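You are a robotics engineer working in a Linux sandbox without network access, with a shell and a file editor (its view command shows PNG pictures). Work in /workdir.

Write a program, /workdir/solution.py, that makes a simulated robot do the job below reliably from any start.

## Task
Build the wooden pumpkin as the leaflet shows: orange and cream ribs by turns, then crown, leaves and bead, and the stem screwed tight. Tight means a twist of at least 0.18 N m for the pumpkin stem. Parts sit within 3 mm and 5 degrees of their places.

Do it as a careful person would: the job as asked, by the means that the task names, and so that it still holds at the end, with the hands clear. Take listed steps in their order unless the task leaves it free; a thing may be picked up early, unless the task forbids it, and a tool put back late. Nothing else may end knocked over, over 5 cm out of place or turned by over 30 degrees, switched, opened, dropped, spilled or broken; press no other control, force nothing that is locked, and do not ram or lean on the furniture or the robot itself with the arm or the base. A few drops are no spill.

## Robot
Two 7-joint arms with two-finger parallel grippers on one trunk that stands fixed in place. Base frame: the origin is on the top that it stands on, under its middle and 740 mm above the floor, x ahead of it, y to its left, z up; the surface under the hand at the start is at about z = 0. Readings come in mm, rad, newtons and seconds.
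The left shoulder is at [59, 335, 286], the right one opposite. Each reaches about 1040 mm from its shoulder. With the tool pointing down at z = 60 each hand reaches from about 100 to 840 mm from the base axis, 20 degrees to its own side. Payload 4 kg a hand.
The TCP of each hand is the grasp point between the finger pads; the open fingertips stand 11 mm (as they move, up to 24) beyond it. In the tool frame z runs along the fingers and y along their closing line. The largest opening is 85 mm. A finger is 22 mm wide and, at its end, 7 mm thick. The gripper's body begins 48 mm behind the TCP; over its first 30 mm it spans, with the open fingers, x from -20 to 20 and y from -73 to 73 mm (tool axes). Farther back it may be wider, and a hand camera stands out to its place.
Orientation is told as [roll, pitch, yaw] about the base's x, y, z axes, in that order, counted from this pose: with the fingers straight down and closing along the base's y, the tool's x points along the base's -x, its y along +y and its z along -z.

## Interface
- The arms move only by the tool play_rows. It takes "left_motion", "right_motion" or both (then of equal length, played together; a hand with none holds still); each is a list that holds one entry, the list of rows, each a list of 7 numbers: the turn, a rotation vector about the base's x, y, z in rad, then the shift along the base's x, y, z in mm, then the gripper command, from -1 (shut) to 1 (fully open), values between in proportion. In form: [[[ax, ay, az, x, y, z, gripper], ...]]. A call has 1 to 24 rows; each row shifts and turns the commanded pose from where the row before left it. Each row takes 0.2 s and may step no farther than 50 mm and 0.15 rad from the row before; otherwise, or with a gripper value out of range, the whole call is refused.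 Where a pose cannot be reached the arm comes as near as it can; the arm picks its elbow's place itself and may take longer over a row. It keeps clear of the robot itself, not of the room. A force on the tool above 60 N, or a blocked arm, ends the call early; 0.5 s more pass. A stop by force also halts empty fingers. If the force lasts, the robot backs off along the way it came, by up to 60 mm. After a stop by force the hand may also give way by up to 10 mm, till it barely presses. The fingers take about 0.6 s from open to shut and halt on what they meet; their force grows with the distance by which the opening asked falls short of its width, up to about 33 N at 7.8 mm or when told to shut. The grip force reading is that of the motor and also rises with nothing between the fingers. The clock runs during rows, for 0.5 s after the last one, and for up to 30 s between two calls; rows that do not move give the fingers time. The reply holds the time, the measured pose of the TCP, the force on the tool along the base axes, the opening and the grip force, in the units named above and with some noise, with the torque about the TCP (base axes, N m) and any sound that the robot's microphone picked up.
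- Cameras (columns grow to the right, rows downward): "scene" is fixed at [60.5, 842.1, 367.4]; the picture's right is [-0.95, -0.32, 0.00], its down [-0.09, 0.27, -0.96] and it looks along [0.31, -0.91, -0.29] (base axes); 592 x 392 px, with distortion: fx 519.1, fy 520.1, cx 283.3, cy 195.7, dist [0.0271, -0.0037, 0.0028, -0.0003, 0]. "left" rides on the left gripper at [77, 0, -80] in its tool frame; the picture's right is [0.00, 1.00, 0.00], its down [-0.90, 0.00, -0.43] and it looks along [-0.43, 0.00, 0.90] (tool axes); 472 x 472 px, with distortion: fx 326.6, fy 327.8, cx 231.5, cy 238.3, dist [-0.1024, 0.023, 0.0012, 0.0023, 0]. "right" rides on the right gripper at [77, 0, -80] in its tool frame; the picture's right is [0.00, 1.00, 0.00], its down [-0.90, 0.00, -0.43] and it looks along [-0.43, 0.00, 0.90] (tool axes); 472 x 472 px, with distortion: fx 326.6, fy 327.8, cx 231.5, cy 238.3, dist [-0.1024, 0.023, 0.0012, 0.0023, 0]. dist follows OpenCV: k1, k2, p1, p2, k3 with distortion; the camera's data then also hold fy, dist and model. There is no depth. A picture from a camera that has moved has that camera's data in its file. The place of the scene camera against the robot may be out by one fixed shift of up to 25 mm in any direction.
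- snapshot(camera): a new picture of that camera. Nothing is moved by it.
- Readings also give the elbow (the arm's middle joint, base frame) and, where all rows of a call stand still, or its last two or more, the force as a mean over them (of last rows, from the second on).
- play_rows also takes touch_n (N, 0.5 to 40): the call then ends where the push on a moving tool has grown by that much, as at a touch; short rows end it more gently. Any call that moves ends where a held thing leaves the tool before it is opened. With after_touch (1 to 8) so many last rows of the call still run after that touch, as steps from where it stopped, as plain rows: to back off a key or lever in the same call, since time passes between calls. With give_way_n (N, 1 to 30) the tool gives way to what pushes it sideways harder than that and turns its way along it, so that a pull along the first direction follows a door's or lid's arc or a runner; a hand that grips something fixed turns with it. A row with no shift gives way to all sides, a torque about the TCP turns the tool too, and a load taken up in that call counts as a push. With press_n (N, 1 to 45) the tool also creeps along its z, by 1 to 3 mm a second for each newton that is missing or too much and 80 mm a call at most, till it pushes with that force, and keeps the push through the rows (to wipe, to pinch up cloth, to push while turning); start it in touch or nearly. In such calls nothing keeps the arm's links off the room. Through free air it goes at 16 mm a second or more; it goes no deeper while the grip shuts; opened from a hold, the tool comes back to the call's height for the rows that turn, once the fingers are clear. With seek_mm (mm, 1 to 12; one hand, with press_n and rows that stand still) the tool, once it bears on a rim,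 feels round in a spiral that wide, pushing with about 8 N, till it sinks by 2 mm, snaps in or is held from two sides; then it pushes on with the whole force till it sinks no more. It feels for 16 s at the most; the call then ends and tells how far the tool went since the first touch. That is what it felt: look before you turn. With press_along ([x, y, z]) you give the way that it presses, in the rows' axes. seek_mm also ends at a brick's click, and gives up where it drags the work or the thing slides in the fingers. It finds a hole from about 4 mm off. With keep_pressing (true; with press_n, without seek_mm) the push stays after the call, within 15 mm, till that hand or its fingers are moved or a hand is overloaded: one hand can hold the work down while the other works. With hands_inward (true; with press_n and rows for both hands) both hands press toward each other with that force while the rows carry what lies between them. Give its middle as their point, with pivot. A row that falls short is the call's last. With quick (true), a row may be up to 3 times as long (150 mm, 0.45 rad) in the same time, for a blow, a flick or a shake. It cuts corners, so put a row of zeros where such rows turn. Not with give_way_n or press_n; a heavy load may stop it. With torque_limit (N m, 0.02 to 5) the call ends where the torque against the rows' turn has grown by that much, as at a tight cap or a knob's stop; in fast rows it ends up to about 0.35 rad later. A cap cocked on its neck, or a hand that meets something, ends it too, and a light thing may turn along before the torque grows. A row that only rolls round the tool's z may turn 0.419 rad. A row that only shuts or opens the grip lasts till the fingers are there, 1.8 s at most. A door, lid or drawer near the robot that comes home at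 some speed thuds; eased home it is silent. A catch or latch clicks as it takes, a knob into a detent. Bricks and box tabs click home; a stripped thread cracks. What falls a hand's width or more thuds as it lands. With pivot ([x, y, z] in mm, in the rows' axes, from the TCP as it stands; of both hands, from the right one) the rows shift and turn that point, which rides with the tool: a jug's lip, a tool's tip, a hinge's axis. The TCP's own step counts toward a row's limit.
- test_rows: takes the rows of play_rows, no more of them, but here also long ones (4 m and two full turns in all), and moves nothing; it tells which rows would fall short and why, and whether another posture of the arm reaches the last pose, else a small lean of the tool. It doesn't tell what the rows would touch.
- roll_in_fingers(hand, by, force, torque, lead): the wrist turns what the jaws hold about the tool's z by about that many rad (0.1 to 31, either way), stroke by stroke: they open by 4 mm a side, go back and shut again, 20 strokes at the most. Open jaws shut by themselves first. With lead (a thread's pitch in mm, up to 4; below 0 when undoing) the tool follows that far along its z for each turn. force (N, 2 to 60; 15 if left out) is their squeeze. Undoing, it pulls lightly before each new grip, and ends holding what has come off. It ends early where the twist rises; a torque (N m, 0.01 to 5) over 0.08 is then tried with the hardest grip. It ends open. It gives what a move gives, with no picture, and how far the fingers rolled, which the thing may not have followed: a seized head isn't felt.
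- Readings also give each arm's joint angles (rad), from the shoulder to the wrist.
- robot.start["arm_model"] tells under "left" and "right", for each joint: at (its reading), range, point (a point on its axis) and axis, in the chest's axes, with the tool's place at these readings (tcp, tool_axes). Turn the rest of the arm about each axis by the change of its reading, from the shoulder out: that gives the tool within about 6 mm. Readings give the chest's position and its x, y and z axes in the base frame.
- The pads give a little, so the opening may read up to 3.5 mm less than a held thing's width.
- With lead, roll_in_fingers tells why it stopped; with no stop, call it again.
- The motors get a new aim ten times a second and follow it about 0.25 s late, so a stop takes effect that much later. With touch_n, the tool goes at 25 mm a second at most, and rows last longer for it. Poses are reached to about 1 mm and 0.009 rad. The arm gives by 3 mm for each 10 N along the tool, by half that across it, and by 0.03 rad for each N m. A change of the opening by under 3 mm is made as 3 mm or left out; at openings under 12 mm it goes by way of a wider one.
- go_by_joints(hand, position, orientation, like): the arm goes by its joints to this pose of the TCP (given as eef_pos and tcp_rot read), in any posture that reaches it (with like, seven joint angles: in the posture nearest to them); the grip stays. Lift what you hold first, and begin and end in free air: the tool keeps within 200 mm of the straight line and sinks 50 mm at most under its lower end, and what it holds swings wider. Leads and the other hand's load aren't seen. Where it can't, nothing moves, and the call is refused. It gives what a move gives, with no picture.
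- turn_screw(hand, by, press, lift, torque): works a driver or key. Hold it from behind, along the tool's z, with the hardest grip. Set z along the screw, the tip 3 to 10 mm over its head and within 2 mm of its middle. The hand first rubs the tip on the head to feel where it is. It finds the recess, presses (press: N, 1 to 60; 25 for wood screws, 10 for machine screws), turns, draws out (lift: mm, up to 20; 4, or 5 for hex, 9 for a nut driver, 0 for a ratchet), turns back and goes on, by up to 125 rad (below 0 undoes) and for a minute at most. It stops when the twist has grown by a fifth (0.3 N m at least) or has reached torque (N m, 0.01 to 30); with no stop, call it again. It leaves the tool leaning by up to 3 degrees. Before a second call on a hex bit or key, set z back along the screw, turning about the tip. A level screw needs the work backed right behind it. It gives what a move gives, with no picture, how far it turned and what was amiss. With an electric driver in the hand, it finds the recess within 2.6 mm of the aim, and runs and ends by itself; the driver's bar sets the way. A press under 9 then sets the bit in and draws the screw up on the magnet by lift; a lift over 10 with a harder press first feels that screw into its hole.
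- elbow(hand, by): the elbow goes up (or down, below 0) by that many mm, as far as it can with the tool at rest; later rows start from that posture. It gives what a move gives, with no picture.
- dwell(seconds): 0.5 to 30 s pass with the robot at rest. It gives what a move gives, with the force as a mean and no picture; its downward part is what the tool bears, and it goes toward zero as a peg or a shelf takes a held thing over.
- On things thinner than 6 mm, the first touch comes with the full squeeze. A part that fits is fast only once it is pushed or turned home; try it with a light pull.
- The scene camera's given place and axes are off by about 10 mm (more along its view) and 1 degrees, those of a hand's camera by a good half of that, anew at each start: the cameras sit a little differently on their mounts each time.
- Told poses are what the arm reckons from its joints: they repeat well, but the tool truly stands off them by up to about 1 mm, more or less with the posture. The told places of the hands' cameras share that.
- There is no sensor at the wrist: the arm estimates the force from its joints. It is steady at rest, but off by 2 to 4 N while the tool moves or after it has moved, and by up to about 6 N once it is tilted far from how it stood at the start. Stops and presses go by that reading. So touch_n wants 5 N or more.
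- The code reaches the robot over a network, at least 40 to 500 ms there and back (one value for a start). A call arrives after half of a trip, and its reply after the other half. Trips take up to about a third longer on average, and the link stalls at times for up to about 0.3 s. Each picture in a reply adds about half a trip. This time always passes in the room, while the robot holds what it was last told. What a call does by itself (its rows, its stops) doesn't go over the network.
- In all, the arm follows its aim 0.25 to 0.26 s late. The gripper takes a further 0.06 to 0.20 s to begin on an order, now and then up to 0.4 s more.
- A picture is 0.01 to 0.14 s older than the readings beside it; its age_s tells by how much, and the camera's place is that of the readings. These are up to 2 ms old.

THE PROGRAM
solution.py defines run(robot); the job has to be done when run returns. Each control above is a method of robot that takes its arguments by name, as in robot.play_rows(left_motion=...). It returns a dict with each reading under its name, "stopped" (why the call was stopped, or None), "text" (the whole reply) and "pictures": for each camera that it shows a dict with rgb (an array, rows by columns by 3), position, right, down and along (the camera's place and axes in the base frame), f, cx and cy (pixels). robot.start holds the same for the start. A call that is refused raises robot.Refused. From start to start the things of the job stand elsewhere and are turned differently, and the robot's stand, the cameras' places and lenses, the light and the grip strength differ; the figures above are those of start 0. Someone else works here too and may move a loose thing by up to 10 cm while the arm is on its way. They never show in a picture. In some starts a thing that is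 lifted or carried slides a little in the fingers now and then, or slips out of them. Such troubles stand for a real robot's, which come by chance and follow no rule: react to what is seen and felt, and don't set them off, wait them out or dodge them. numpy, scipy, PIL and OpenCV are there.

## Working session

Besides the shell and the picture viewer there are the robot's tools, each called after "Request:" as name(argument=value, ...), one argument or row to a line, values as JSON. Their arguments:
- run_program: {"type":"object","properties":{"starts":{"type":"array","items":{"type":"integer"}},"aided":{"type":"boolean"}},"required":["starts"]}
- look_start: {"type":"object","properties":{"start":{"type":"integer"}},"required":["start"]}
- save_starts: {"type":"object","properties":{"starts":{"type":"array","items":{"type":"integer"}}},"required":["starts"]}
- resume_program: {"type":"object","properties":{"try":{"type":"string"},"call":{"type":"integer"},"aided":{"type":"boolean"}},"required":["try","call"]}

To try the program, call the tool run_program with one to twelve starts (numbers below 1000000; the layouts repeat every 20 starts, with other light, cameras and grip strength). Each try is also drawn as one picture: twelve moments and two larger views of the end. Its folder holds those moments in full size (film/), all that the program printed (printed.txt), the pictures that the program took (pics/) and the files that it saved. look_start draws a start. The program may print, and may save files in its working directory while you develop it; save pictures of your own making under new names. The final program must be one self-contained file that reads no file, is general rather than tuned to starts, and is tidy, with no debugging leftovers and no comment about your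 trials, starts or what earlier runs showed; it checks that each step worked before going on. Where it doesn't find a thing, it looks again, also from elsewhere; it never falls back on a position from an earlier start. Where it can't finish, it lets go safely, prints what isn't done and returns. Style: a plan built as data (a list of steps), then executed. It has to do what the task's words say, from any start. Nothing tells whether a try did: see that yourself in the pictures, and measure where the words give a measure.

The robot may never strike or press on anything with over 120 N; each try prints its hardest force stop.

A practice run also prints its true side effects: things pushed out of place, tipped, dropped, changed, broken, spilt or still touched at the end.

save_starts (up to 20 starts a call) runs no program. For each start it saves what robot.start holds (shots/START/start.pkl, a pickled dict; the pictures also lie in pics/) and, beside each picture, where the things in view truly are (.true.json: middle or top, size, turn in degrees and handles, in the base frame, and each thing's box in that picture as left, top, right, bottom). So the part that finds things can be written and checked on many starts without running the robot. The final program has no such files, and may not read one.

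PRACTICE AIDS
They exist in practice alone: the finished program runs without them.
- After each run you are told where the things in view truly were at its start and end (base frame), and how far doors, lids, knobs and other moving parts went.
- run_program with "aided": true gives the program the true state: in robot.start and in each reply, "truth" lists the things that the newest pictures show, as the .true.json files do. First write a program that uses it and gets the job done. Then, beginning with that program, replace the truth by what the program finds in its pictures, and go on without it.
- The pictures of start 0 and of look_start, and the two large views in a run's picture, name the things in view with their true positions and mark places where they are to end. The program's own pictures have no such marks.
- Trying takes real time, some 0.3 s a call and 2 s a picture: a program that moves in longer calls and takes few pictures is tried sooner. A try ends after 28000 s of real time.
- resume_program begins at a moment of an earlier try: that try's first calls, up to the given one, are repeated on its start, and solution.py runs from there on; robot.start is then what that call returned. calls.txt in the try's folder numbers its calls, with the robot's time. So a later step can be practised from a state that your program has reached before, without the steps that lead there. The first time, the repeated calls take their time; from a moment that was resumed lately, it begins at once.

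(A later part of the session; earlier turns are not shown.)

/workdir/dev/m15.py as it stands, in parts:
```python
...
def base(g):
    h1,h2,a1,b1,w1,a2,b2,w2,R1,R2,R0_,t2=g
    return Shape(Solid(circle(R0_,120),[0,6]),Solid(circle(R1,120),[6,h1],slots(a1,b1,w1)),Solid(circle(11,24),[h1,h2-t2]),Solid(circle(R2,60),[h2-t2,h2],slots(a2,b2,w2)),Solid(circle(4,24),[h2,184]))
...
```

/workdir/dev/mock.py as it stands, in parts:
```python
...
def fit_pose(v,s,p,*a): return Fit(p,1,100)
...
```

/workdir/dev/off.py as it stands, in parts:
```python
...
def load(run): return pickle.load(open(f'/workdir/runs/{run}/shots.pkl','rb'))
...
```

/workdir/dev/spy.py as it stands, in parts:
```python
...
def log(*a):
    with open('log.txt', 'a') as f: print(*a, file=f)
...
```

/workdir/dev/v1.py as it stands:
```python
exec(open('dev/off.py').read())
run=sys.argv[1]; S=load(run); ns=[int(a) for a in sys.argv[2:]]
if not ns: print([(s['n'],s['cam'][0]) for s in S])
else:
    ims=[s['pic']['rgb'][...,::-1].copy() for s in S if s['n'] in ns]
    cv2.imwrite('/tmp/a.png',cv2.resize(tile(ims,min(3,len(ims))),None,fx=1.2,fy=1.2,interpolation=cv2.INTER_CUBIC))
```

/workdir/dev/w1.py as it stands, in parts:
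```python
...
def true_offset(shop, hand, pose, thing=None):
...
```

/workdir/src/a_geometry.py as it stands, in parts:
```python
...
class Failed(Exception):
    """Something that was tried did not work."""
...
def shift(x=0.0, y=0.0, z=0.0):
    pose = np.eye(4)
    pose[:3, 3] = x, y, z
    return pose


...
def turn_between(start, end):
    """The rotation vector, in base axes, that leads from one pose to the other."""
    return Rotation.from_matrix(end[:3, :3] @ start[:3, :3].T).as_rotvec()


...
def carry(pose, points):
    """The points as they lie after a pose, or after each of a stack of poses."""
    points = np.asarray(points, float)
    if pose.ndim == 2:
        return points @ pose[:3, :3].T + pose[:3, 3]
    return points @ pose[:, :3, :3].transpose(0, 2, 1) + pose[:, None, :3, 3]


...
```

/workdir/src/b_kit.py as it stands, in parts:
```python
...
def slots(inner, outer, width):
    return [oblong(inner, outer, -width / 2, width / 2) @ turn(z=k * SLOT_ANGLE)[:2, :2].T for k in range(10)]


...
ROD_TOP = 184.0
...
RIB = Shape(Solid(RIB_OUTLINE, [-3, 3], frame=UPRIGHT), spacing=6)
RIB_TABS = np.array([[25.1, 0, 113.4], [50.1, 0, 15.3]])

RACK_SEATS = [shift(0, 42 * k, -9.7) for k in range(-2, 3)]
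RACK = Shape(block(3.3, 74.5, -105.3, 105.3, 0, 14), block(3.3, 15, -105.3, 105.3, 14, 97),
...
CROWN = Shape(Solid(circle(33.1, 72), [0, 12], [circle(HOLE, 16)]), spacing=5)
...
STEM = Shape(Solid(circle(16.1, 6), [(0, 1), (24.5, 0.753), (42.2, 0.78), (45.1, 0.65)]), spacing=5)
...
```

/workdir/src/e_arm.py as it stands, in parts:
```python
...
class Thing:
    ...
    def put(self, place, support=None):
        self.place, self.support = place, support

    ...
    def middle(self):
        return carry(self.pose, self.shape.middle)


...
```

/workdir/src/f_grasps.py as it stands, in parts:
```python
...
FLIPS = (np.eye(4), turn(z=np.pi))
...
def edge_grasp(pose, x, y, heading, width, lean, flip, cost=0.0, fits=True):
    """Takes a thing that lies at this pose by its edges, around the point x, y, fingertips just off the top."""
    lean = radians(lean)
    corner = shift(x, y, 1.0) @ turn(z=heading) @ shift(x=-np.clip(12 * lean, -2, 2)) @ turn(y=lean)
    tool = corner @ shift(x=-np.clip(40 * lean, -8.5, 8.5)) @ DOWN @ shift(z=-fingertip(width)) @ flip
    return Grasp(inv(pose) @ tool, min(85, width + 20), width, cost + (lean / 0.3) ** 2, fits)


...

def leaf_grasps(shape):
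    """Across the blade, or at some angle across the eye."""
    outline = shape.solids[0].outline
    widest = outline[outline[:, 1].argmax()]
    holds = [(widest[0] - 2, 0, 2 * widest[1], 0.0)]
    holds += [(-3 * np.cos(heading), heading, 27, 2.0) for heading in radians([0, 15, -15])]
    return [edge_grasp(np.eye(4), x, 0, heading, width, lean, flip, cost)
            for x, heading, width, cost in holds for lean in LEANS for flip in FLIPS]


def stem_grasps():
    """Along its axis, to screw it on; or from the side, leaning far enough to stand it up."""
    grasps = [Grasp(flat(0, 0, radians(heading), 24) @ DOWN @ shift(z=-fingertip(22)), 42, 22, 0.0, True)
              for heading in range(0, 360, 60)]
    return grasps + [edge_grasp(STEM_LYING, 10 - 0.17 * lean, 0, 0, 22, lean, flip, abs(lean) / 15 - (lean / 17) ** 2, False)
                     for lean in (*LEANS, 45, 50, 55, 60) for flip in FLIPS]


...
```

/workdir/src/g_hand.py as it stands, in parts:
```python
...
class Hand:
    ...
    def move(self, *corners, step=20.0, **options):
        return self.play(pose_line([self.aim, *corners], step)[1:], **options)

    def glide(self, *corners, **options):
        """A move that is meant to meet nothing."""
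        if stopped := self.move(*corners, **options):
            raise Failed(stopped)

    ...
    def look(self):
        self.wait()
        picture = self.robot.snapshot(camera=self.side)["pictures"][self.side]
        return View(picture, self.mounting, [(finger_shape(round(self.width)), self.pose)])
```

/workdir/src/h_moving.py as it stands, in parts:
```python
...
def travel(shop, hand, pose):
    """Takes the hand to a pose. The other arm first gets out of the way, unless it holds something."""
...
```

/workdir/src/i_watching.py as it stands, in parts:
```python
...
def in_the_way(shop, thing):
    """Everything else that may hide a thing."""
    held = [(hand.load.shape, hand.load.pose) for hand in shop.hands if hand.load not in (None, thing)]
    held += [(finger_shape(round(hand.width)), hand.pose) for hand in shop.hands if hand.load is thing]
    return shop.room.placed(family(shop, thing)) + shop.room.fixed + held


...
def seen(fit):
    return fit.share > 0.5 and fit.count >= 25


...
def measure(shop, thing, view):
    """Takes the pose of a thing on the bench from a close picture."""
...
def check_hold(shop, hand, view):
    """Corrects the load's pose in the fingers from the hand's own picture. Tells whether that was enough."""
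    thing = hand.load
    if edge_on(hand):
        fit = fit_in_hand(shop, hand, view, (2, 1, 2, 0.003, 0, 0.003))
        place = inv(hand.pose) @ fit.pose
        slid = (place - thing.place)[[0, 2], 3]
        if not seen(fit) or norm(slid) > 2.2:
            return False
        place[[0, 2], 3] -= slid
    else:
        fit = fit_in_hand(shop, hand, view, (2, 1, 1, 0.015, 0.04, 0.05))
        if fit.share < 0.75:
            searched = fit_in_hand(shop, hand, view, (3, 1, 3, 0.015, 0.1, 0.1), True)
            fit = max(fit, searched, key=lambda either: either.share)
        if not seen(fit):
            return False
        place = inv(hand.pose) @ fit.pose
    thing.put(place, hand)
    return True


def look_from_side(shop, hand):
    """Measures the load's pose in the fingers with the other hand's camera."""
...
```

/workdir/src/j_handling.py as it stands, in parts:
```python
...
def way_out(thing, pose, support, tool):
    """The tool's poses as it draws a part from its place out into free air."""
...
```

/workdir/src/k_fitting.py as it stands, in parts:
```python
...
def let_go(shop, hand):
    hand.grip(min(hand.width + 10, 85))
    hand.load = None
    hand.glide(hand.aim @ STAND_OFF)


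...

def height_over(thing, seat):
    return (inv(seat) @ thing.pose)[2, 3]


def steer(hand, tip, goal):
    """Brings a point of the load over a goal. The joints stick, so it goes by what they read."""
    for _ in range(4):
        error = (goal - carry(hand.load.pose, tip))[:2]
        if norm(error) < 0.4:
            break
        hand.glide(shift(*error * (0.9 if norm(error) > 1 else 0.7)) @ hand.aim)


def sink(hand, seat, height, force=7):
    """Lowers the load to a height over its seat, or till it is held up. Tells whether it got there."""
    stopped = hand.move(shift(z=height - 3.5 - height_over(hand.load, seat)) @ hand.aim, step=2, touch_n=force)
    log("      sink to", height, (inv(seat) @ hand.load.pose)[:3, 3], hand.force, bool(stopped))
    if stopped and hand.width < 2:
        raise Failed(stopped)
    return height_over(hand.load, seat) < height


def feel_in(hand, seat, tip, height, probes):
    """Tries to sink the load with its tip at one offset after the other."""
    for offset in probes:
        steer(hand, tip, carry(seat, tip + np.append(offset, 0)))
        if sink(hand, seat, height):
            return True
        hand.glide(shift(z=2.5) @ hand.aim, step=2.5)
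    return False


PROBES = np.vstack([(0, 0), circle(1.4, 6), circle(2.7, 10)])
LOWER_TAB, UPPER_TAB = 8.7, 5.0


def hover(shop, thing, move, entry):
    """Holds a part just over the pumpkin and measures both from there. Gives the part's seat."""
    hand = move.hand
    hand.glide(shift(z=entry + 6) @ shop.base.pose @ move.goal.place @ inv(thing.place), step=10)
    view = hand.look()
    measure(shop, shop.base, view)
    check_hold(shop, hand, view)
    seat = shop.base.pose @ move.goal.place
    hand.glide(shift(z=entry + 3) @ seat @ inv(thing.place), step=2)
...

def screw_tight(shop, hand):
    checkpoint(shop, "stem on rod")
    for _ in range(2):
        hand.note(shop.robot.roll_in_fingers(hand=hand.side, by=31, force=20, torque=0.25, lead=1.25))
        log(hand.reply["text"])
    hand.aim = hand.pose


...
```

```bash
cd /workdir; cat runs/016_start7/log.txt | cut -c1-190
```

```text
cream rib 2 right cost 0.94 to base call 327 t 488.4 cpu 1
   measure cream rack 0.86 786 [ 0.25 -0.    0.17] [0.96 1.09 1.42]
   gripped 6.1 6 [ 1.6  0.7 -3. ]
   measure base 0.81 415 [0.38 0.   0.64] [ 2.54  1.48 -0.23]
   hold cream rib 2 0.89 58 [ 1.56  0.6  -1.21] [-1.65  0.   -3.33] width 6.1 TRUE [-1.29 -0.49  2.17] tilt 0 (mine 0.2) yaw -34.0 (mine -33.4)
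   measure base 0.79 386 [-0.25 -0.2   0.03] [ 1.11 -1.01 -0.56]
   hold cream rib 2 0.85 55 [ 1.51 -0.13 -0.73] [ 0.36  0.   -2.4 ] width 6.1 TRUE [-0.79 -0.23  1.37] tilt 1 (mine 0.7) yaw -34.0 (mine -33.8)
     step 0 [ 0.97 -1.11 11.15  0.26 -0.43 10.97] [-1.17 -0.42  0.5 ] [ 0.35 -0.02 -0.11] aim-pose [-0.03  1.26 -0.12]
     step 1 [ 0.58 -1.25  9.74 -0.13 -0.57  9.57] [-0.11 -0.92  0.  ] [ 0.28  0.23 -0.2 ] aim-pose [0.36 1.4  0.28]
     step 2 [ 0.94 -1.25  8.75  0.24 -0.57  8.57] [-0.47 -0.2  -0.4 ] [ 0.39  0.16 -0.21] aim-pose [-0.    1.4   0.28]
     step 3 [ 0.78 -1.    7.95  0.07 -0.33  7.77] [-1.27 -0.25 -0.4 ] [ 0.27  0.03 -0.19] aim-pose [0.17 1.15 0.08]
     step 4 [ 0.78 -1.    7.85  0.07 -0.33  7.67] [-1.08 -0.   -0.2 ] [ 0.18  0.04 -0.15] aim-pose [ 0.17  1.15 -0.82]
     step 5 [ 0.21 -1.12  6.43 -0.69 -0.44  6.21] [-1.36  0.41 -0.4 ] [ 0.15  0.21 -0.18] aim-pose [ 0.69  1.26 -0.32]
     step 6 [ 0.21 -1.12  6.23 -0.69 -0.44  6.01] [-1.25  0.25  2.2 ] [ 0.2   0.31 -0.2 ] aim-pose [ 0.7   1.26 -1.12]
     step 7 [ 0.2  -1.15  6.22 -1.1  -0.43  5.9 ] [-2.15  0.15  5.49] [ 0.12  0.38 -0.11] aim-pose [ 0.62  1.2  -1.92]
     step 8 [ 0.42 -1.13  5.92 -0.88 -0.4   5.6 ] [-2.38  0.12  7.49] [ 0.05  0.39 -0.1 ] aim-pose [ 0.4   1.17 -2.62]
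     step 9 [ 0.48 -1.07  5.96 -0.92 -0.34  5.62] [-2.6   0.09  8.09] [ 0.04  0.39 -0.1 ] aim-pose [ 0.31  1.12 -3.62]
     step 10 [ 0.73 -1.04  5.72 -0.57 -0.31  5.4 ] [-2.86 -0.07 10.69] [ 0.04  0.39 -0.09] aim-pose [ 0.1   1.09 -4.42]
     step 11 [ 1.14 -0.76  5.62 -0.16 -0.04  5.3 ] [-2.86 -0.06 12.79] [ 0.01  0.38 -0.09] aim-pose [-0.32  0.81 -5.32]
     step 12 [ 1.54 -0.68  5.14  0.64  0.04  4.91] [-1.34 -1.09 15.2 ] [-0.01  0.33 -0.06] aim-pose [-0.62  0.72 -6.02]
     step 13 [ 2.23 -0.77  4.85  1.52 -0.14  4.67] [-1.6  -1.25 17.5 ] [-0.01  0.33 -0.05] aim-pose [-1.26  0.78 -6.82]
     step 14 [ 2.67 -0.85  4.5   2.06 -0.22  4.35] [-0.52 -0.53 17.5 ] [-0.02  0.29 -0.08] aim-pose [0. 0. 0.]
     step 15 [ 3.19 -0.63  4.01  2.78  0.1   3.91] [-0.97 -0.58 19.8 ] [-0.03  0.28 -0.07] aim-pose [-0.47 -0.2  -0.6 ]
     step 16 [ 3.88 -0.56  3.52  3.66  0.21  3.47] [-0.19  0.06 22.  ] [-0.02  0.27 -0.1 ] aim-pose [-1.11 -0.14 -1.2 ]
     step 17 [ 4.85 -0.66  3.18  4.73  0.07  3.15] [ 0.53 -1.38 21.9 ] [-0.03  0.23 -0.05] aim-pose [-2.05 -0.17 -1.9 ]
     step 18 [ 5.42 -0.46  2.3   5.69  0.26  2.37] [ 1.47 -0.99 23.61] [-0.04  0.17 -0.06] aim-pose [-2.52 -0.37 -2.21]
   measure base 0.74 726 [ 0.03  0.23 -0.18] [-1.12 -0.08  1.43]
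   seated 0.65 70 [ 5.05 -1.34 -0.06] [-27.9  -39.95  19.51] TRUE [ 8.8  -6.22 -0.72] tilt 12 (mine 0.1) yaw -34.0 (mine -33.6)
checkpoint 368 cream rib 2 t 535.1
cream rib 3 right cost 1.67 to base call 368 t 535.1 cpu 2
   measure cream rack 0.84 669 [-0.01 -0.37  0.15] [-0.06 -2.04  0.71]
   gripped 6.1 6 [ 0.3 -3.3 -2.1]
   measure base 0.71 265 [-0.07 -0.43  0.94] [ 1.37 -3.87 -2.81]
   hold cream rib 3 0.83 58 [ 0.99 -0.81 -0.69] [-2.14  0.   -3.4 ] width 6.1 TRUE [-0.83  1.03  1.8 ] tilt 0 (mine 0.1) yaw -106.0 (mine -105.4)
   measure base 0.71 288 [ 0.09  0.05 -0.05] [-0.41  0.23  0.36]
   hold cream rib 3 0.85 58 [ 1.18  0.2  -0.32] [-0.24  0.   -0.43] width 6.1 TRUE [-1.11  0.9   0.87] tilt 1 (mine 0.4) yaw -106.0 (mine -105.9)
     step 0 [ 0.38  0.18 10.69  0.18  0.43 10.64] [-0.29 -0.81 -0.7 ] [-0.06  0.24 -0.25] aim-pose [-0.4  -0.24  0.1 ]
     step 1 [0.67 0.26 9.69 0.47 0.51 9.64] [ 0.19 -2.13 -1.1 ] [ 0.32  0.1  -0.1 ] aim-pose [-0.69 -0.32  0.1 ]
     step 2 [0.49 0.2  8.59 0.28 0.46 8.54] [ 0.42 -2.59 -1.79] [ 0.25  0.3  -0.09] aim-pose [-0.49 -0.26  0.2 ]
     step 3 [0.49 0.2  8.59 0.28 0.46 8.54] [ 0.57 -2.75 -1.09] [ 0.29  0.33 -0.09] aim-pose [-0.49 -0.27 -0.8 ]
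     step 4 [0.32 0.05 7.49 0.12 0.31 7.44] [-0.16 -3.48 -1.69] [ 0.41  0.12 -0.13] aim-pose [-0.33 -0.11 -0.7 ]
     step 5 [ 0.18  0.02  6.37 -0.22  0.28  6.27] [-0.78 -3.13  0.  ] [0.34 0.22 0.02] aim-pose [-0.23 -0.09 -0.5 ]
     step 6 [ 0.19 -0.2   5.39 -0.01  0.06  5.34] [-1.09 -2.39  0.2 ] [ 0.1  -0.1  -0.06] aim-pose [-0.19  0.13 -0.6 ]
     step 7 [-0.2  -0.09  4.87 -0.6   0.17  4.77] [-2.26 -2.3   1.4 ] [ 0.11 -0.02 -0.05] aim-pose [ 0.16  0.02 -1.  ]
     step 8 [-0.3  -0.08  4.7  -1.    0.23  4.53] [-4.27 -2.55  2.39] [ 0.17  0.11 -0.13] aim-pose [ 0.19 -0.08 -1.7 ]
     step 9 [-0.37 -0.01  4.42 -0.87  0.29  4.29] [-5.   -2.96  5.49] [ 0.13  0.08 -0.11] aim-pose [ 0.31 -0.15 -2.5 ]
     step 10 [-0.37 -0.16  3.96 -0.97 -0.05  3.81] [-5.38 -3.47  8.39] [ 0.09  0.05 -0.09] aim-pose [ 0.29 -0.05 -3.  ]
     step 11 [-0.57 -0.02  3.67 -0.97  0.09  3.57] [-5.79 -3.89 11.29] [ 0.05  0.01 -0.12] aim-pose [ 0.54 -0.19 -3.8 ]
     step 12 [-1.02  0.04  0.99 -1.22  0.54  0.94] [-5.66 -2.1   6.09] [ 0.09  0.21 -0.14] aim-pose [ 1.04 -0.15 -2.19]
     step 13 [-0.85  0.13 -0.42 -1.05  0.21 -0.47] [-3.95 -2.25  5.09] [ 0.08  0.23 -0.21] aim-pose [ 0.87 -0.3  -1.79]
     step 14 [-0.82  0.18 -0.7  -0.84  0.29 -0.7 ] [-4.17 -2.61  7.59] [ 0.04  0.22 -0.2 ] aim-pose [ 0.9  -0.4  -2.59]
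     step 15 [-0.85  0.18 -0.71 -1.05  0.46 -0.77] [-4.95 -1.69 10.09] [ 0.02  0.26 -0.24] aim-pose [ 0.88 -0.3  -3.49]
     step 16 [-0.87  0.14 -0.72 -1.08  0.27 -0.77] [-4.35 -3.48 13.49] [-0.01  0.25 -0.17] aim-pose [ 0.91 -0.4  -4.49]
     step 17 [-0.75  0.16 -0.72 -0.96  0.24 -0.77] [-5.02 -2.62 15.99] [-0.03  0.28 -0.2 ] aim-pose [ 0.79 -0.33 -5.49]
     step 18 [-0.65  0.19 -0.81 -0.86  0.49 -0.87] [-5.28 -3.21 19.19] [-0.05  0.31 -0.2 ] aim-pose [ 0.69 -0.36 -6.39]
     step 19 [-0.63  0.27 -0.73 -1.04  0.6  -0.83] [-5.27 -3.62 22.09] [-0.08  0.33 -0.17] aim-pose [ 0.63 -0.49 -7.39]
   measure base 0.71 643 [-0.05  0.14 -0.29] [-1.87  1.99  2.81]
   seated 0.95 101 [0.8  0.29 0.09] [-5.52  2.04 -2.28] TRUE [-0.14  0.93 -1.38] tilt 0 (mine 0.0) yaw -106.0 (mine -105.6)
checkpoint 414 cream rib 3 t 591.0
cream rib 4 right cost 2.28 to base call 414 t 591.0 cpu 4
   measure cream rack 0.89 551 [-0.29 -0.21  0.28] [-1.28 -3.17  0.94]
   gripped 6.1 6 [-0.5 -1.9 -3.1]
   measure base 0.86 234 [-0.64  0.29  0.09] [-6.91 -0.03 -2.74]
   hold cream rib 4 0.85 41 [ 0.14  0.35 -0.24] [ 1.88  0.   -0.56] width 6.1 TRUE [-1.29 -0.15  6.16] tilt 0 (mine 0.3) yaw 111.0 (mine 110.6)
   measure base 0.83 290 [-0.05 -0.21 -0.07] [ 2.62 -1.13  0.47]
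   hold cream rib 4 0.84 41 [ 0.45  0.24 -0.63] [ 0.36 -0.   -1.52] width 6.1 TRUE [-1.23 -0.66  6.83] tilt 1 (mine 0.7) yaw 110.0 (mine 110.2)
     step 0 [ 0.8  -0.71 13.24  0.16 -0.35 13.08] [0.76 0.35 2.7 ] [ 0.04  0.35 -0.21] aim-pose [ 1.77  0.24 -2.26]
     step 1 [ 1.5  -0.59 12.97  1.26 -0.18 12.91] [ 2.02 -0.54  6.21] [ 0.06  0.15 -0.23] aim-pose [ 1.17  0.04 -3.16]
     step 2 [ 1.61 -0.85 12.83  1.47 -0.38 12.8 ] [ 2.89 -0.44  9.61] [ 0.05  0.16 -0.15] aim-pose [ 1.09  0.39 -4.06]
     step 3 [ 1.61 -0.86 12.73  1.47 -0.5  12.7 ] [ 2.76 -0.5   9.61] [ 0.06  0.15 -0.15] aim-pose [ 1.09  0.39 -4.96]
     step 4 [ 2.4  -1.37 12.27  2.64 -0.76 12.34] [ 3.69 -0.53 13.81] [-0.04  0.05 -0.25] aim-pose [ 0.41  0.85 -5.67]
     step 5 [ 2.6  -1.54 11.99  3.05 -0.92 12.11] [ 4.73 -0.28 16.92] [-0.03  0.08 -0.26] aim-pose [ 0.26  1.02 -6.47]
     step 6 [ 3.13 -1.62 11.65  3.67 -1.   11.79] [ 6.46 -0.5  19.73] [ 0.01  0.06 -0.2 ] aim-pose [0. 0. 0.]
     step 7 [ 3.09 -1.58 11.37  3.83 -0.97 11.56] [ 7.05 -0.61 21.03] [-0.01  0.   -0.2 ] aim-pose [ 0.1  -0.03 -0.8 ]
     step 8 [ 3.35 -1.37  8.99  4.28 -0.96  9.23] [ 7.29 -1.12 18.73] [ 0.03 -0.02 -0.12] aim-pose [-0.11 -0.28  0.5 ]
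     step 9 [ 3.85 -1.41  8.59  4.78 -0.8   8.84] [ 7.99 -0.96 20.33] [ 0.06 -0.07 -0.15] aim-pose [-0.61 -0.2  -0.1 ]
     step 10 [ 4.18 -1.05  5.31  5.31 -0.84  5.61] [ 7.82 -0.03 13.73] [-0.1  -0.1  -0.13] aim-pose [-0.88 -0.64  2.1 ]
     step 11 [ 3.93 -1.24  5.29  4.87 -0.73  5.54] [ 8.15  0.59 17.33] [-0.03 -0.09 -0.22] aim-pose [-0.68 -0.39  1.2 ]
     step 12 [ 4.43 -1.29  4.81  5.56 -0.83  5.11] [ 8.59  0.95 20.33] [-0.13 -0.22 -0.34] aim-pose [-1.12 -0.44  0.6 ]
     step 13 [ 4.56 -1.15  4.51  5.69 -0.74  4.81] [ 8.46  0.89 19.83] [-0.14 -0.2  -0.34] aim-pose [-1.25 -0.5  -0.11]
     step 14 [ 4.   -1.29  2.31  5.12 -1.09  2.61] [ 8.41 -1.   17.93] [-0.19 -0.03 -0.12] aim-pose [-0.68 -0.39  1.1 ]
     step 15 [ 4.79 -1.32  1.38  6.01 -0.96  1.7 ] [ 9.6  -0.91 20.44] [-0.04 -0.12 -0.08] aim-pose [-1.44 -0.43  0.99]
     step 16 [ 4.79 -1.58  0.81  6.4  -1.12  1.24] [10.12 -0.36 21.74] [-0.04 -0.17 -0.07] aim-pose [-1.34 -0.15  0.39]
     step 17 [ 4.66 -1.23 -0.41  6.08 -0.77 -0.03] [ 8.9  -1.08 20.83] [ 0.01 -0.3  -0.26] aim-pose [-1.25 -0.5   0.69]
     step 18 [ 4.9  -1.34 -0.89  6.51 -1.08 -0.46] [ 9.27 -1.22 21.74] [-0.01 -0.37 -0.22] aim-pose [-1.44 -0.43  0.09]
     step 19 [ 5.01 -1.79 -1.19  6.62 -1.38 -0.76] [ 8.62 -0.66 22.23] [-0.01 -0.44 -0.22] aim-pose [-1.54  0.14 -0.61]
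   measure base 0.63 467 [-0.08  0.26 -0.62] [-0.01  2.03  1.67]
   seated 0.2 19 [-0.02  1.09 -0.06] [ -2.1    3.88 -27.94] TRUE [ 63.81 -17.54  -0.64] tilt 0 (mine 0.2) yaw 38.0 (mine 110.3)
checkpoint 458 cream rib 4 t 642.2
cream rib 5 right cost 7.46 to base call 458 t 642.2 cpu 5
   measure cream rack 0.81 346 [ 0.54  0.29 -0.91] [-3.66 -0.76  0.25]
   gripped 6.1 6 [-0.7  0.  -3.5]
   measure base 0.62 194 [ 1.26 -0.87 -0.69] [ 8.27  6.23 -0.44]
   hold cream rib 5 0.94 102 [ 0.09  0.56 -0.23] [0.16 0.   0.94] width 6.1 TRUE [-0.34 -0.55 -0.29] tilt 0 (mine 0.2) yaw -178.0 (mine -177.6)
   measure base 0.54 313 [-1.35 -0.13  0.75] [-3.9  -8.83 -0.58]
   hold cream rib 5 0.0 0 [0. 0. 0.] [ 0. -0.  0.] width 6.1 TRUE [-0.67 -0.94 -0.37] tilt 0 (mine 0.4) yaw -178.0 (mine -177.7)
     step 0 [ 0.41 -0.02 11.39 -0.11 -0.37 11.26] [-0.81 -0.27 -0.9 ] [ 0.16  0.06 -0.12] aim-pose [ 0.41  0.06 -0.48]
     step 1 [ 0.41 -0.02 10.19 -0.11 -0.37 10.06] [-0.42 -0.58 -1.2 ] [ 0.3  -0.03 -0.22] aim-pose [ 0.41  0.06 -0.28]
     step 2 [ 0.61 -0.23  8.99  0.09 -0.58  8.86] [-0.77  0.63 -2.  ] [ 0.08 -0.17 -0.05] aim-pose [ 0.22  0.26 -0.08]
     step 3 [ 0.72  0.07  8.29  0.2  -0.28  8.16] [-0.97  0.64 -1.3 ] [ 0.05 -0.   -0.02] aim-pose [ 0.11 -0.03 -0.38]
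     step 4 [ 0.52 -0.05  6.89 -0.   -0.44  6.76] [-1.48  0.46 -1.9 ] [-0.03 -0.11 -0.07] aim-pose [0.31 0.16 0.02]
     step 5 [ 0.86 -0.16  6.11  0.54 -0.56  6.03] [-0.59  0.23 -1.9 ] [ 0.16 -0.19 -0.14] aim-pose [ 0.02  0.27 -0.28]
     step 6 [ 0.69 -0.12  4.61  0.86 -0.47  4.66] [ 0.91  0.07 -2.7 ] [ 0.11 -0.14 -0.2 ] aim-pose [0.31 0.16 0.02]
     step 7 [ 0.93  0.25  3.43  0.8  -0.15  3.4 ] [ 1.23  0.45 -2.9 ] [ 0.18 -0.13 -0.26] aim-pose [ 0.   -0.13  0.32]
     step 8 [ 1.03  0.14  3.43  0.9  -0.26  3.4 ] [ 1.03  0.46 -3.2 ] [ 0.2  -0.12 -0.26] aim-pose [-0.09 -0.02 -0.68]
     step 9 [ 0.99  0.34  2.51  0.67 -0.06  2.43] [ 0.62  0.28 -2.9 ] [ 0.1  -0.06 -0.13] aim-pose [-0.1  -0.22 -0.68]
     step 10 [ 0.56  0.18  1.49  0.53 -0.16  1.49] [ 2.11  0.12 -2.8 ] [ 0.19 -0.02 -0.07] aim-pose [ 0.4  -0.14 -0.78]
     step 11 [ 1.04  0.24  0.43  0.91 -0.16  0.4 ] [ 1.82  0.23 -3.1 ] [ 0.14 -0.07 -0.01] aim-pose [-0.1  -0.12 -0.68]
     step 12 [ 0.99  0.17 -0.89  0.67 -0.18 -0.97] [ 1.13  0.56 -3.9 ] [ 0.15  0.01 -0.14] aim-pose [-0.1  -0.12 -0.28]
     step 13 [ 0.65 -0.13 -1.01  0.62 -0.43 -1.01] [2.54 0.9  0.41] [ 0.12  0.02 -0.19] aim-pose [ 0.32  0.26 -1.28]
   measure base 0.66 642 [ 0.11 -0.01 -0.08] [-0.14 -1.45  1.21]
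   seated 1.0 31 [ 0.08 -2.84  0.04] [20.49  3.02 -2.91] TRUE [-1.12  0.99 -0.58] tilt 0 (mine 0.2) yaw -178.0 (mine -177.6)
checkpoint 493 cream rib 5 t 685.0
```

```bash
cd /workdir
python - <<'E'
import re
s=open('src/k_fitting.py').read()
a=s.index('def height_over'); b=s.index('def screw_tight')
new='''def steer(hand, tip, goal):
    """Brings a point of the load over a goal. The joints stick, so it goes by what they read."""
    for _ in range(3):
        error = (goal - carry(hand.load.pose, tip))[:2]
        if norm(error) < 0.35:
            break
        hand.glide(shift(*error * (0.9 if norm(error) > 1 else 0.7)) @ hand.aim)


def sink(hand, seat, height, force=7):
    """Lowers the load toward a height over its seat till it is held up. Tells how high it is then."""
    stopped = hand.move(shift(z=height - (inv(seat) @ hand.load.pose)[2, 3]) @ hand.aim, step=2, touch_n=force)
    log("      sink to", round(height, 1), carry(inv(seat) @ hand.load.pose, RIB_TABS).ravel() - RIB_TABS.ravel() if hand.load.shape is RIB else (inv(seat) @ hand.load.pose)[:3, 3], hand.force, bool(stopped))
    return (inv(seat) @ hand.load.pose)[2, 3]


def sight_seat(shop, hand, place):
    """Measures the pumpkin and the load in one picture. Gives the load's seat, or None if the load has slid."""
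    view = hand.look()
    measure(shop, shop.base, view)
    return shop.base.pose @ place if check_hold(shop, hand, view) else None


def enter(shop, hand, place, offset):
    """One try at lowering the load into its place, aiming beside it by the offset. Tells whether it went in."""
    thing = hand.load
    tip, entry = (RIB_TABS.mean(0), TAB_LENGTH) if thing.shape is RIB else (np.zeros(3), ROD_TOP - place[2, 3])
    if hand.move(shift(z=entry + 12) @ shop.base.pose @ place @ inv(thing.place), step=5, touch_n=8):
        return False
    seat = sight_seat(shop, hand, place)
    if seat is None or hand.move(seat @ shift(*offset, entry + 3) @ inv(thing.place), step=3, touch_n=7):
        return False
    steer(hand, tip, carry(seat @ shift(*offset), tip))
    if thing.shape is STEM:
        return sink(hand, seat, -2) < entry - 2
    if thing.shape is not RIB and sink(hand, seat, entry - 10) > entry - 6:
        return False
    end = 8 if thing.shape is CROWN else -2.5
    if sink(hand, seat, end, 7 if thing.shape is RIB else 12) > end + 5:
        return False
    seat = sight_seat(shop, hand, place)
    return seat is not None and norm((carry(inv(seat) @ thing.pose, tip) - tip)[:2]) < 2.5


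# Each try: the offset to aim at, and whether the other hand first looks at the load from the side.
TRIES = [((0, 0), False), ((0, 0), True), ((-1.2, 0), False), ((1.2, 0), False), ((0, 1.2), True), ((0, -1.2), False),
         ((-1.2, 1.2), True), ((1.2, -1.2), False), ((1.2, 1.2), False), ((-1.2, -1.2), True), ((-2.4, 0), False), ((2.4, 0), False)]


def fit_part(shop, thing, move):
    """Brings the held part to its place on the pumpkin and leaves it there."""
    hand, place = move.hand, move.goal.place

    def way_in():
        seat = shop.base.pose @ place
        return way_out(thing, seat, shop.base, seat @ inv(thing.place))

    travel(shop, hand, way_in()[-1])
    slid = sight_seat(shop, hand, place) is None
    for offset, look_first in TRIES:
        if slid or look_first and thing.shape is RIB:
            look_from_side(shop, hand)
        if enter(shop, hand, place, offset):
            break
        hand.glide(shift(z=14) @ hand.aim, way_in()[-1], step=7)
        slid = sight_seat(shop, hand, place) is None
    else:
        raise Failed(f"the {thing.name} does not go in")
    if thing.shape is STEM:
        screw_tight(shop, hand)
    thing.put(place, shop.base)
    let_go(shop, hand)
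    view = hand.look()
    measure(shop, shop.base, view)
    fit = fit_pose([view], thing.shape, thing.pose, (1, 1, 3, 0.03, 0.03, 0.03), in_the_way(shop, thing))
    log("   seated", round(fit.share, 2), fit.count, carry(inv(thing.pose) @ fit.pose, thing.shape.middle) - thing.shape.middle, 1000 * turn_between(np.eye(4), inv(thing.pose) @ fit.pose), true_offset(shop, None, thing.pose, thing))


'''
open('src/k_fitting.py','w').write(s[:a]+new+s[b:])
s=open('src/b_kit.py').read()
s=s.replace('''RIB_TABS = np.array([[25.1, 0, 113.4], [50.1, 0, 15.3]])
''','''RIB_TABS = np.array([[25.1, 0, 113.4], [50.1, 0, 15.3]])
TAB_LENGTH = 8.7
''')
open('src/b_kit.py','w').write(s)
s=open('src/i_watching.py').read()
s=s.replace('''        place = inv(hand.pose) @ fit.pose
        slid = (place - thing.place)[[0, 2], 3]
        if not seen(fit) or norm(slid) > 2.2:
            return False
        place[[0, 2], 3] -= slid
''','''        slid = carry(fit.pose, thing.shape.middle) - thing.middle
        if not seen(fit) or norm(slid) > 3.2:
            return False
        place = inv(hand.pose) @ shift(z=-slid[2]) @ fit.pose
''')
open('src/i_watching.py','w').write(s)
s=open('src/f_grasps.py').read()
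a=s.index('def leaf_grasps'); b=s.index('def stem_grasps')
s=s[:a]+'''def leaf_grasps(shape):
    """Across the eye, where the rod can't tip it; or, only to move it, across the blade or end to end."""
    outline = shape.solids[0].outline
    widest = outline[outline[:, 1].argmax()]
    holds = [(-2 * np.cos(heading), heading, 26, abs(heading), True) for heading in radians([0, 12, -12])]
    holds += [(widest[0] - 2, 0, 2 * widest[1], 0.0, False)]
    holds += [(shape.middle[0], np.pi / 2, np.ptp(outline[:, 0]), 2.0, False)] * int(np.ptp(outline[:, 0]) < 70)
    return [edge_grasp(np.eye(4), x, 0, heading, width, lean, flip, cost, fits)
            for x, heading, width, cost, fits in holds for lean in LEANS for flip in FLIPS]


'''+s[b:]
open('src/f_grasps.py','w').write(s)
E
cat > dev/x1.py <<'E'

_work = work
def work(shop): _work(shop, [n for n, t in shop.things.items() if t.support is shop.base])
E
grep checkpoint runs/015_start2/log.txt | tail -4; python dev/state.py 015_start2 461; sh dev/build.sh dev/spy.py dev/stub.py dev/_state.py dev/w1.py dev/x1.py
```

```text
checkpoint 339 cream rib 4 t 665.0
checkpoint 436 cream rib 5 t 823.9
checkpoint 461 crown t 868.4
checkpoint 488 large leaf t 920.8
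```

Request:
resume_program(
  try="runs/015_start2",
  call=461,
  aided=true,
)

```text
start 2: the program ran to its end; ended at 1128 s after 146 calls; force stops 0; side effects: none; picture: runs/017_start2/film.png
truly, at the start (base frame, mm): pumpkin base middle [358.0, 114.0, 92.0], turned 7.0 degrees; orange rib middle [216.0, 282.0, 69.0], turned -90.0 degrees; orange rib middle [258.0, 282.0, 69.0], turned -90.0 degrees; orange rib middle [300.0, 282.0, 69.0], turned -90.0 degrees; orange rib middle [342.0, 282.0, 69.0], turned -90.0 degrees; orange rib middle [384.0, 282.0, 69.0], turned -90.0 degrees; cream rib middle [216.0, -183.0, 69.0], turned 90.0 degrees; cream rib middle [258.0, -183.0, 69.0], turned 90.0 degrees; cream rib middle [300.0, -183.0, 69.0], turned 90.0 degrees; cream rib middle [342.0, -183.0, 69.0], turned 90.0 degrees; cream rib middle [384.0, -183.0, 69.0], turned 90.0 degrees; crown disc middle [113.0, 138.0, 6.0], turned -140.0 degrees; large leaf middle [386.0, 417.0, 4.0], turned -120.0 degrees; small leaf middle [224.0, -383.0, 4.0], turned 34.0 degrees; wooden bead middle [241.0, -306.0, 7.0], turned 165.0 degrees; pumpkin stem middle [407.0, -345.0, 12.0], turned 85.0 degrees
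truly, at the end (base frame, mm): pumpkin base middle [358.0, 114.0, 92.0], turned 7.0 degrees; orange rib middle [316.0, 75.0, 79.0], turned -137.0 degrees; orange rib middle [369.0, 170.0, 79.0], turned 79.0 degrees; orange rib middle [415.0, 120.0, 79.0], turned 7.0 degrees; orange rib middle [382.0, 62.0, 79.0], turned -65.0 degrees; orange rib middle [308.0, 142.0, 79.0], turned 151.0 degrees; cream rib middle [400.0, 153.0, 79.0], turned 43.0 degrees; cream rib middle [334.0, 166.0, 79.0], turned 115.0 degrees; cream rib middle [407.0, 86.0, 79.0], turned -29.0 degrees; cream rib middle [347.0, 58.0, 79.0], turned -102.0 degrees; cream rib middle [301.0, 108.0, 79.0], turned -173.0 degrees; crown disc middle [358.0, 114.0, 140.0], turned -173.0 degrees; large leaf middle [336.0, 100.0, 150.0], turned -149.0 degrees; pumpkin stem middle [407.0, -345.0, 12.0], turned 85.0 degrees; leaflet middle [623.0, -74.0, 133.0], turned -88.0 degrees
FAILED the stem is not where it was 606
```

```bash
cd /workdir; cat runs/017_start2/log.txt | cut -c1-190; python dev/v1.py 017_start2
```

```text
large leaf left cost 1.34 to base call 462 t 868.8 cpu 1
   measure large leaf 0.91 98 [-0.17 -0.01  0.  ] [ 0.    0.   -0.09]
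   gripped 26.1 26 [-0.3  0.3 -0.6]
   measure base 0.86 957 [1.39 0.66 0.05] [ 1.21 -2.52  6.26]
   hold large leaf 0.3 17 [ 0.05 -0.83 -0.02] [ -0.1  -44.9  -26.87] width 26.1 TRUE [-8.9   3.71  2.36] tilt 1 (mine 2.9) yaw -148.0 (mine -152.3)
   hold large leaf 0.77 40 [-11.26   0.12   1.92] [ -3.68 -74.34  -3.84] width 26.1 TRUE [2.69 3.17 1.02] tilt 1 (mine 4.6) yaw -148.0 (mine -153.6)
   measure base 0.84 888 [-0.21 -0.08 -0.05] [-0.16 -0.12  0.31]
   hold large leaf 0.75 40 [-0.04 -0.1   0.08] [ -6.23  20.37 -25.54] width 26.1 TRUE [1.93 2.03 1.03] tilt 4 (mine 0.9) yaw -148.0 (mine -152.2)
      sink to 28.0 [-0.16  0.29 36.66] [-2.   0.7 -2.4] True
   measure base 0.86 963 [ 0.04 -0.16  0.05] [-0.59 -0.08  0.06]
   hold large leaf 0.79 41 [-0.21  0.04  0.01] [ -1.94 -12.77  17.37] width 26.1 TRUE [2.82 2.66 0.34] tilt 3 (mine 1.2) yaw -149.0 (mine -154.5)
   measure base 0.84 890 [ 0.05 -0.15  0.03] [ 0.28 -0.03 -0.1 ]
   hold large leaf 0.77 41 [0.43 0.58 0.05] [ -0.38 -28.82  51.84] width 26.1 TRUE [2.26 3.11 2.1 ] tilt 4 (mine 2.0) yaw -148.0 (mine -156.4)
      sink to 28.0 [ 0.25  0.47 36.85] [0.3 0.3 0.2] True
   measure base 0.84 941 [-0.11  0.37 -0.1 ] [ 0.51  0.58 -0.29]
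   hold large leaf 0.74 40 [ 0.04 -0.18  0.02] [  1.05 -14.15  20.24] width 25.7 TRUE [2.57 4.75 2.17] tilt 5 (mine 1.4) yaw -145.0 (mine -154.8)
   hold large leaf 0.76 41 [-0.3  -0.17  0.53] [  1.7  -20.02  20.78] width 25.7 TRUE [2.97 4.75 1.85] tilt 5 (mine 1.7) yaw -145.0 (mine -154.8)
   measure base 0.85 869 [0.12 0.14 0.16] [ 0.48 -0.21 -0.15]
   hold large leaf 0.74 39 [-0.13 -0.5  -0.32] [ -2.72  39.73 -52.88] width 25.7 TRUE [3.1  2.62 1.17] tilt 7 (mine 2.1) yaw -144.0 (mine -150.2)
   hold large leaf 0.54 27 [ 4.19 -0.31 -4.12] [  -3.14 -175.4    -5.58] width 25.7 TRUE [ 0.48  3.94 11.97] tilt 7 (mine 10.3) yaw -144.0 (mine -152.8)
      sink to 28.0 [-1.18 -0.03 36.46] [-0.3  0.6 -0.6] True
   measure base 0.87 971 [-0.01 -0.34 -0.29] [-1.02 -0.28  0.03]
   hold large leaf 0.81 43 [ 0.44  0.05 -0.31] [ -4.57   3.72 -28.67] width 25.7 TRUE [1.81 1.52 0.3 ] tilt 3 (mine 0.4) yaw -147.0 (mine -151.8)
   measure base 0.84 892 [0.25 0.02 0.16] [-0.05 -0.3   0.28]
   hold large leaf 0.75 40 [ 0.18 -0.11 -0.  ] [-2.87  8.22 -9.49] width 25.7 TRUE [2.11 1.44 0.39] tilt 3 (mine 0.2) yaw -149.0 (mine -152.8)
      sink to 28.0 [ 1.28  0.01 27.82] [ 1.4  0.8 -1.7] False
      sink to -2.5 [ 0.99  0.3  -0.78] [0.4 1.9 0. ] False
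   measure base 0.79 726 [-0.18  0.34  0.09] [ 1.31 -1.04 -0.45]
   hold large leaf 0.74 29 [-0.04 -0.23 -0.01] [  4.69   4.75 -63.22] width 25.7 TRUE [ 1.45  0.18 -0.51] tilt 1 (mine 0.3) yaw -150.0 (mine -149.7)
   hold large leaf 0.63 29 [ 2.39 -0.35 -3.02] [  1.21  -2.21 -20.26] width 25.7 TRUE [-0.8   1.59  2.72] tilt 1 (mine 0.5) yaw -150.0 (mine -152.1)
   measure base 0.83 1034 [-0.08 -0.22 -0.41] [0.17 0.59 0.18]
   seated 0.92 90 [-0.42  2.19 -0.29] [-6.12  6.07 68.09] TRUE [ 1.88 -1.57 -0.07] tilt 0 (mine 0.1) yaw -150.0 (mine -153.4)
checkpoint 521 large leaf t 971.6
small leaf right cost 5.37 to base call 521 t 971.6 cpu 5
   measure small leaf 0.91 96 [-1.33  0.19  0.  ] [  0.     0.   -14.72]
   gripped 25.7 26 [ 0.5 -0.7  3.2]
   measure base 0.78 519 [-1.12 -1.12 -0.41] [-5.06  3.7  -4.32]
   hold small leaf 0.96 89 [ 0.95  1.25 -0.41] [-18.5   -0.76 -29.26] width 25.7 TRUE [ 0.71 -1.08 -0.81] tilt 0 (mine 0.3) yaw -21.0 (mine -21.0)
   measure base 0.76 478 [-0.15 -0.09  0.14] [ 2.3  -0.53 -1.08]
   hold small leaf 0.96 89 [-0.08  0.31 -0.26] [-0.78  0.95 -1.35] width 25.7 TRUE [ 0.41 -1.29 -0.81] tilt 0 (mine 0.2) yaw -23.0 (mine -23.1)
      sink to 20.0 [ 0.57 -0.45 29.6 ] [-1.2 -0.6  1.6] True
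   measure base 0.77 508 [0.01 0.07 0.08] [-1.35  0.68  1.03]
   hold small leaf 0.94 87 [-0.14 -0.39 -0.27] [-0.06 -0.18 -2.04] width 25.7 TRUE [ 0.73 -1.2  -0.19] tilt 0 (mine 0.2) yaw -23.0 (mine -23.0)
   measure base 0.76 479 [ 0.31 -0.1   0.01] [ 1.55 -1.03 -0.56]
   hold small leaf 0.95 87 [0.01 0.18 0.09] [-1.03 -0.31  0.91] width 25.7 TRUE [ 0.62 -0.44  0.1 ] tilt 0 (mine 0.2) yaw -23.0 (mine -23.0)
      sink to 20.0 [-0.81  0.16 20.32] [-2.   1.6  2.9] False
      sink to -2.5 [-0.81  0.01  0.32] [-3.  -0.1  7. ] False
   measure base 0.63 431 [-0.05  0.43 -0.36] [-1.79 -0.94 -1.34]
   hold small leaf 0.91 71 [ 0.41 -0.16  0.29] [ 1.04  2.76 -2.74] width 25.7 TRUE [-0.03 -0.61 -0.24] tilt 0 (mine 0.2) yaw -23.0 (mine -23.3)
   measure base 0.79 866 [-0.09 -0.27 -0.15] [ 0.44 -1.46  0.15]
   seated 0.95 84 [-0.48  0.06 -0.52] [ 7.42 19.03  8.82] TRUE [0.69 0.53 0.53] tilt 1 (mine 0.2) yaw -23.0 (mine -23.7)
checkpoint 558 small leaf t 1037.7
bead right cost 3.2 to base call 558 t 1037.7 cpu 7
   measure bead 0.96 65 [0.63 0.29 0.  ] [0. 0. 0.]
   gripped 27.7 28 [0.4 0.8 0.8]
   measure base 0.79 751 [-0.72 -0.04  0.22] [-0.22  3.92 -0.12]
   hold bead 0.95 57 [ 0.1   0.75 -0.66] [-2.2  21.92 15.99] width 27.7 TRUE [-0.5  -0.88  0.22] tilt 1 (mine 1.8) yaw 127.0 (mine 125.8)
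   measure base 0.78 685 [ 0.16  0.16 -0.13] [-0.91  0.31  0.43]
   hold bead 0.88 51 [-0.1  -0.19  0.27] [-4.63 -7.75 12.49] width 27.7 TRUE [-0.26 -1.2  -0.17] tilt 1 (mine 0.5) yaw 127.0 (mine 125.9)
      sink to 12.0 [ 0.29 -0.15 12.02] [ 0.  -0.5  1.1] False
      sink to -2.5 [ 0.78 -0.92  0.53] [-0.6 -0.3  5.5] False
   measure base 0.71 572 [ 0.01 -0.51  0.08] [-3.01 -0.35  0.75]
   hold bead 0.63 29 [ 0.71  0.3  -0.11] [  6.42 -28.42 -25.75] width 27.7 TRUE [-0.17 -0.37 -0.25] tilt 0 (mine 1.6) yaw 128.0 (mine 127.7)
   hold bead 0.69 24 [-11.91   0.18   2.09] [ -0.46 262.2    2.92] width 27.7 TRUE [12.2  -0.49 -0.2 ] tilt 0 (mine 15.1) yaw 128.0 (mine 126.8)
   measure base 0.78 704 [-0.19  0.2   0.04] [ 4.48 -0.55 -1.21]
   hold bead 0.95 57 [ 0.23  0.27 -0.25] [  4.07  14.68 -17.63] width 27.7 TRUE [-0.32 -1.19 -0.09] tilt 0 (mine 1.1) yaw 128.0 (mine 127.8)
   measure base 0.77 675 [0.15 0.26 0.02] [-0.47  0.3   0.51]
   hold bead 0.85 50 [-0.31 -0.28  0.2 ] [-1.74 -0.01 -1.41] width 27.7 TRUE [ 0.04 -1.13  0.64] tilt 1 (mine 0.3) yaw 127.0 (mine 126.8)
      sink to 12.0 [ 0.21 -0.2  12.85] [-0.2  1.   2.1] False
      sink to -2.5 [ 0.64 -0.29  0.45] [-1.6 -0.7  6.2] False
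   measure base 0.71 562 [ 0.24 -0.25  0.08] [-3.83  0.53  0.93]
   hold bead 0.77 33 [ 0.63  0.1  -0.31] [  4.68  -2.13 -23.38] width 27.7 TRUE [-0.54 -0.78  0.37] tilt 0 (mine 0.6) yaw 127.0 (mine 127.9)
   measure base 0.8 887 [-0.17  0.07 -0.18] [ 2.96  0.07 -0.72]
   seated 0.87 47 [-0.34  0.41  0.64] [-11.75 -11.85   1.53] TRUE [0.62 0.96 0.44] tilt 0 (mine 0.3) yaw 127.0 (mine 126.3)
checkpoint 598 bead t 1105.3
stem right cost 6.14 to [100. 150.   0.] call 598 t 1105.3 cpu 11
   measure stem 0.81 75 [-0.08 -0.96  1.15] [0.   0.   1.87]
   gripped 28.1 22 [-1.1 -0.6  0.3]
FAILED the stem is not where it was 606
[(0, 'r'), (467, 'l'), (475, 'l'), (478, 'l'), (486, 'l'), (489, 'l'), (497, 'l'), (500, 'l'), (508, 'l'), (511, 'l'), (517, 'l'), (521, 'l'), (526, 'r'), (534, 'r'), (537, 'r'), (545, 'r'), (548, 'r'), (554, 'r'), (558, 'r'), (562, 'r'), (570, 'r'), (573, 'r'), (581, 'r'), (584, 'r'), (587, 'r'), (594, 'r'), (598, 'r'), (602, 'r')]
```

```bash
cd /workdir; python dev/v1.py 017_start2 475 478 537 573 581 602
```

```text
(no output)
```

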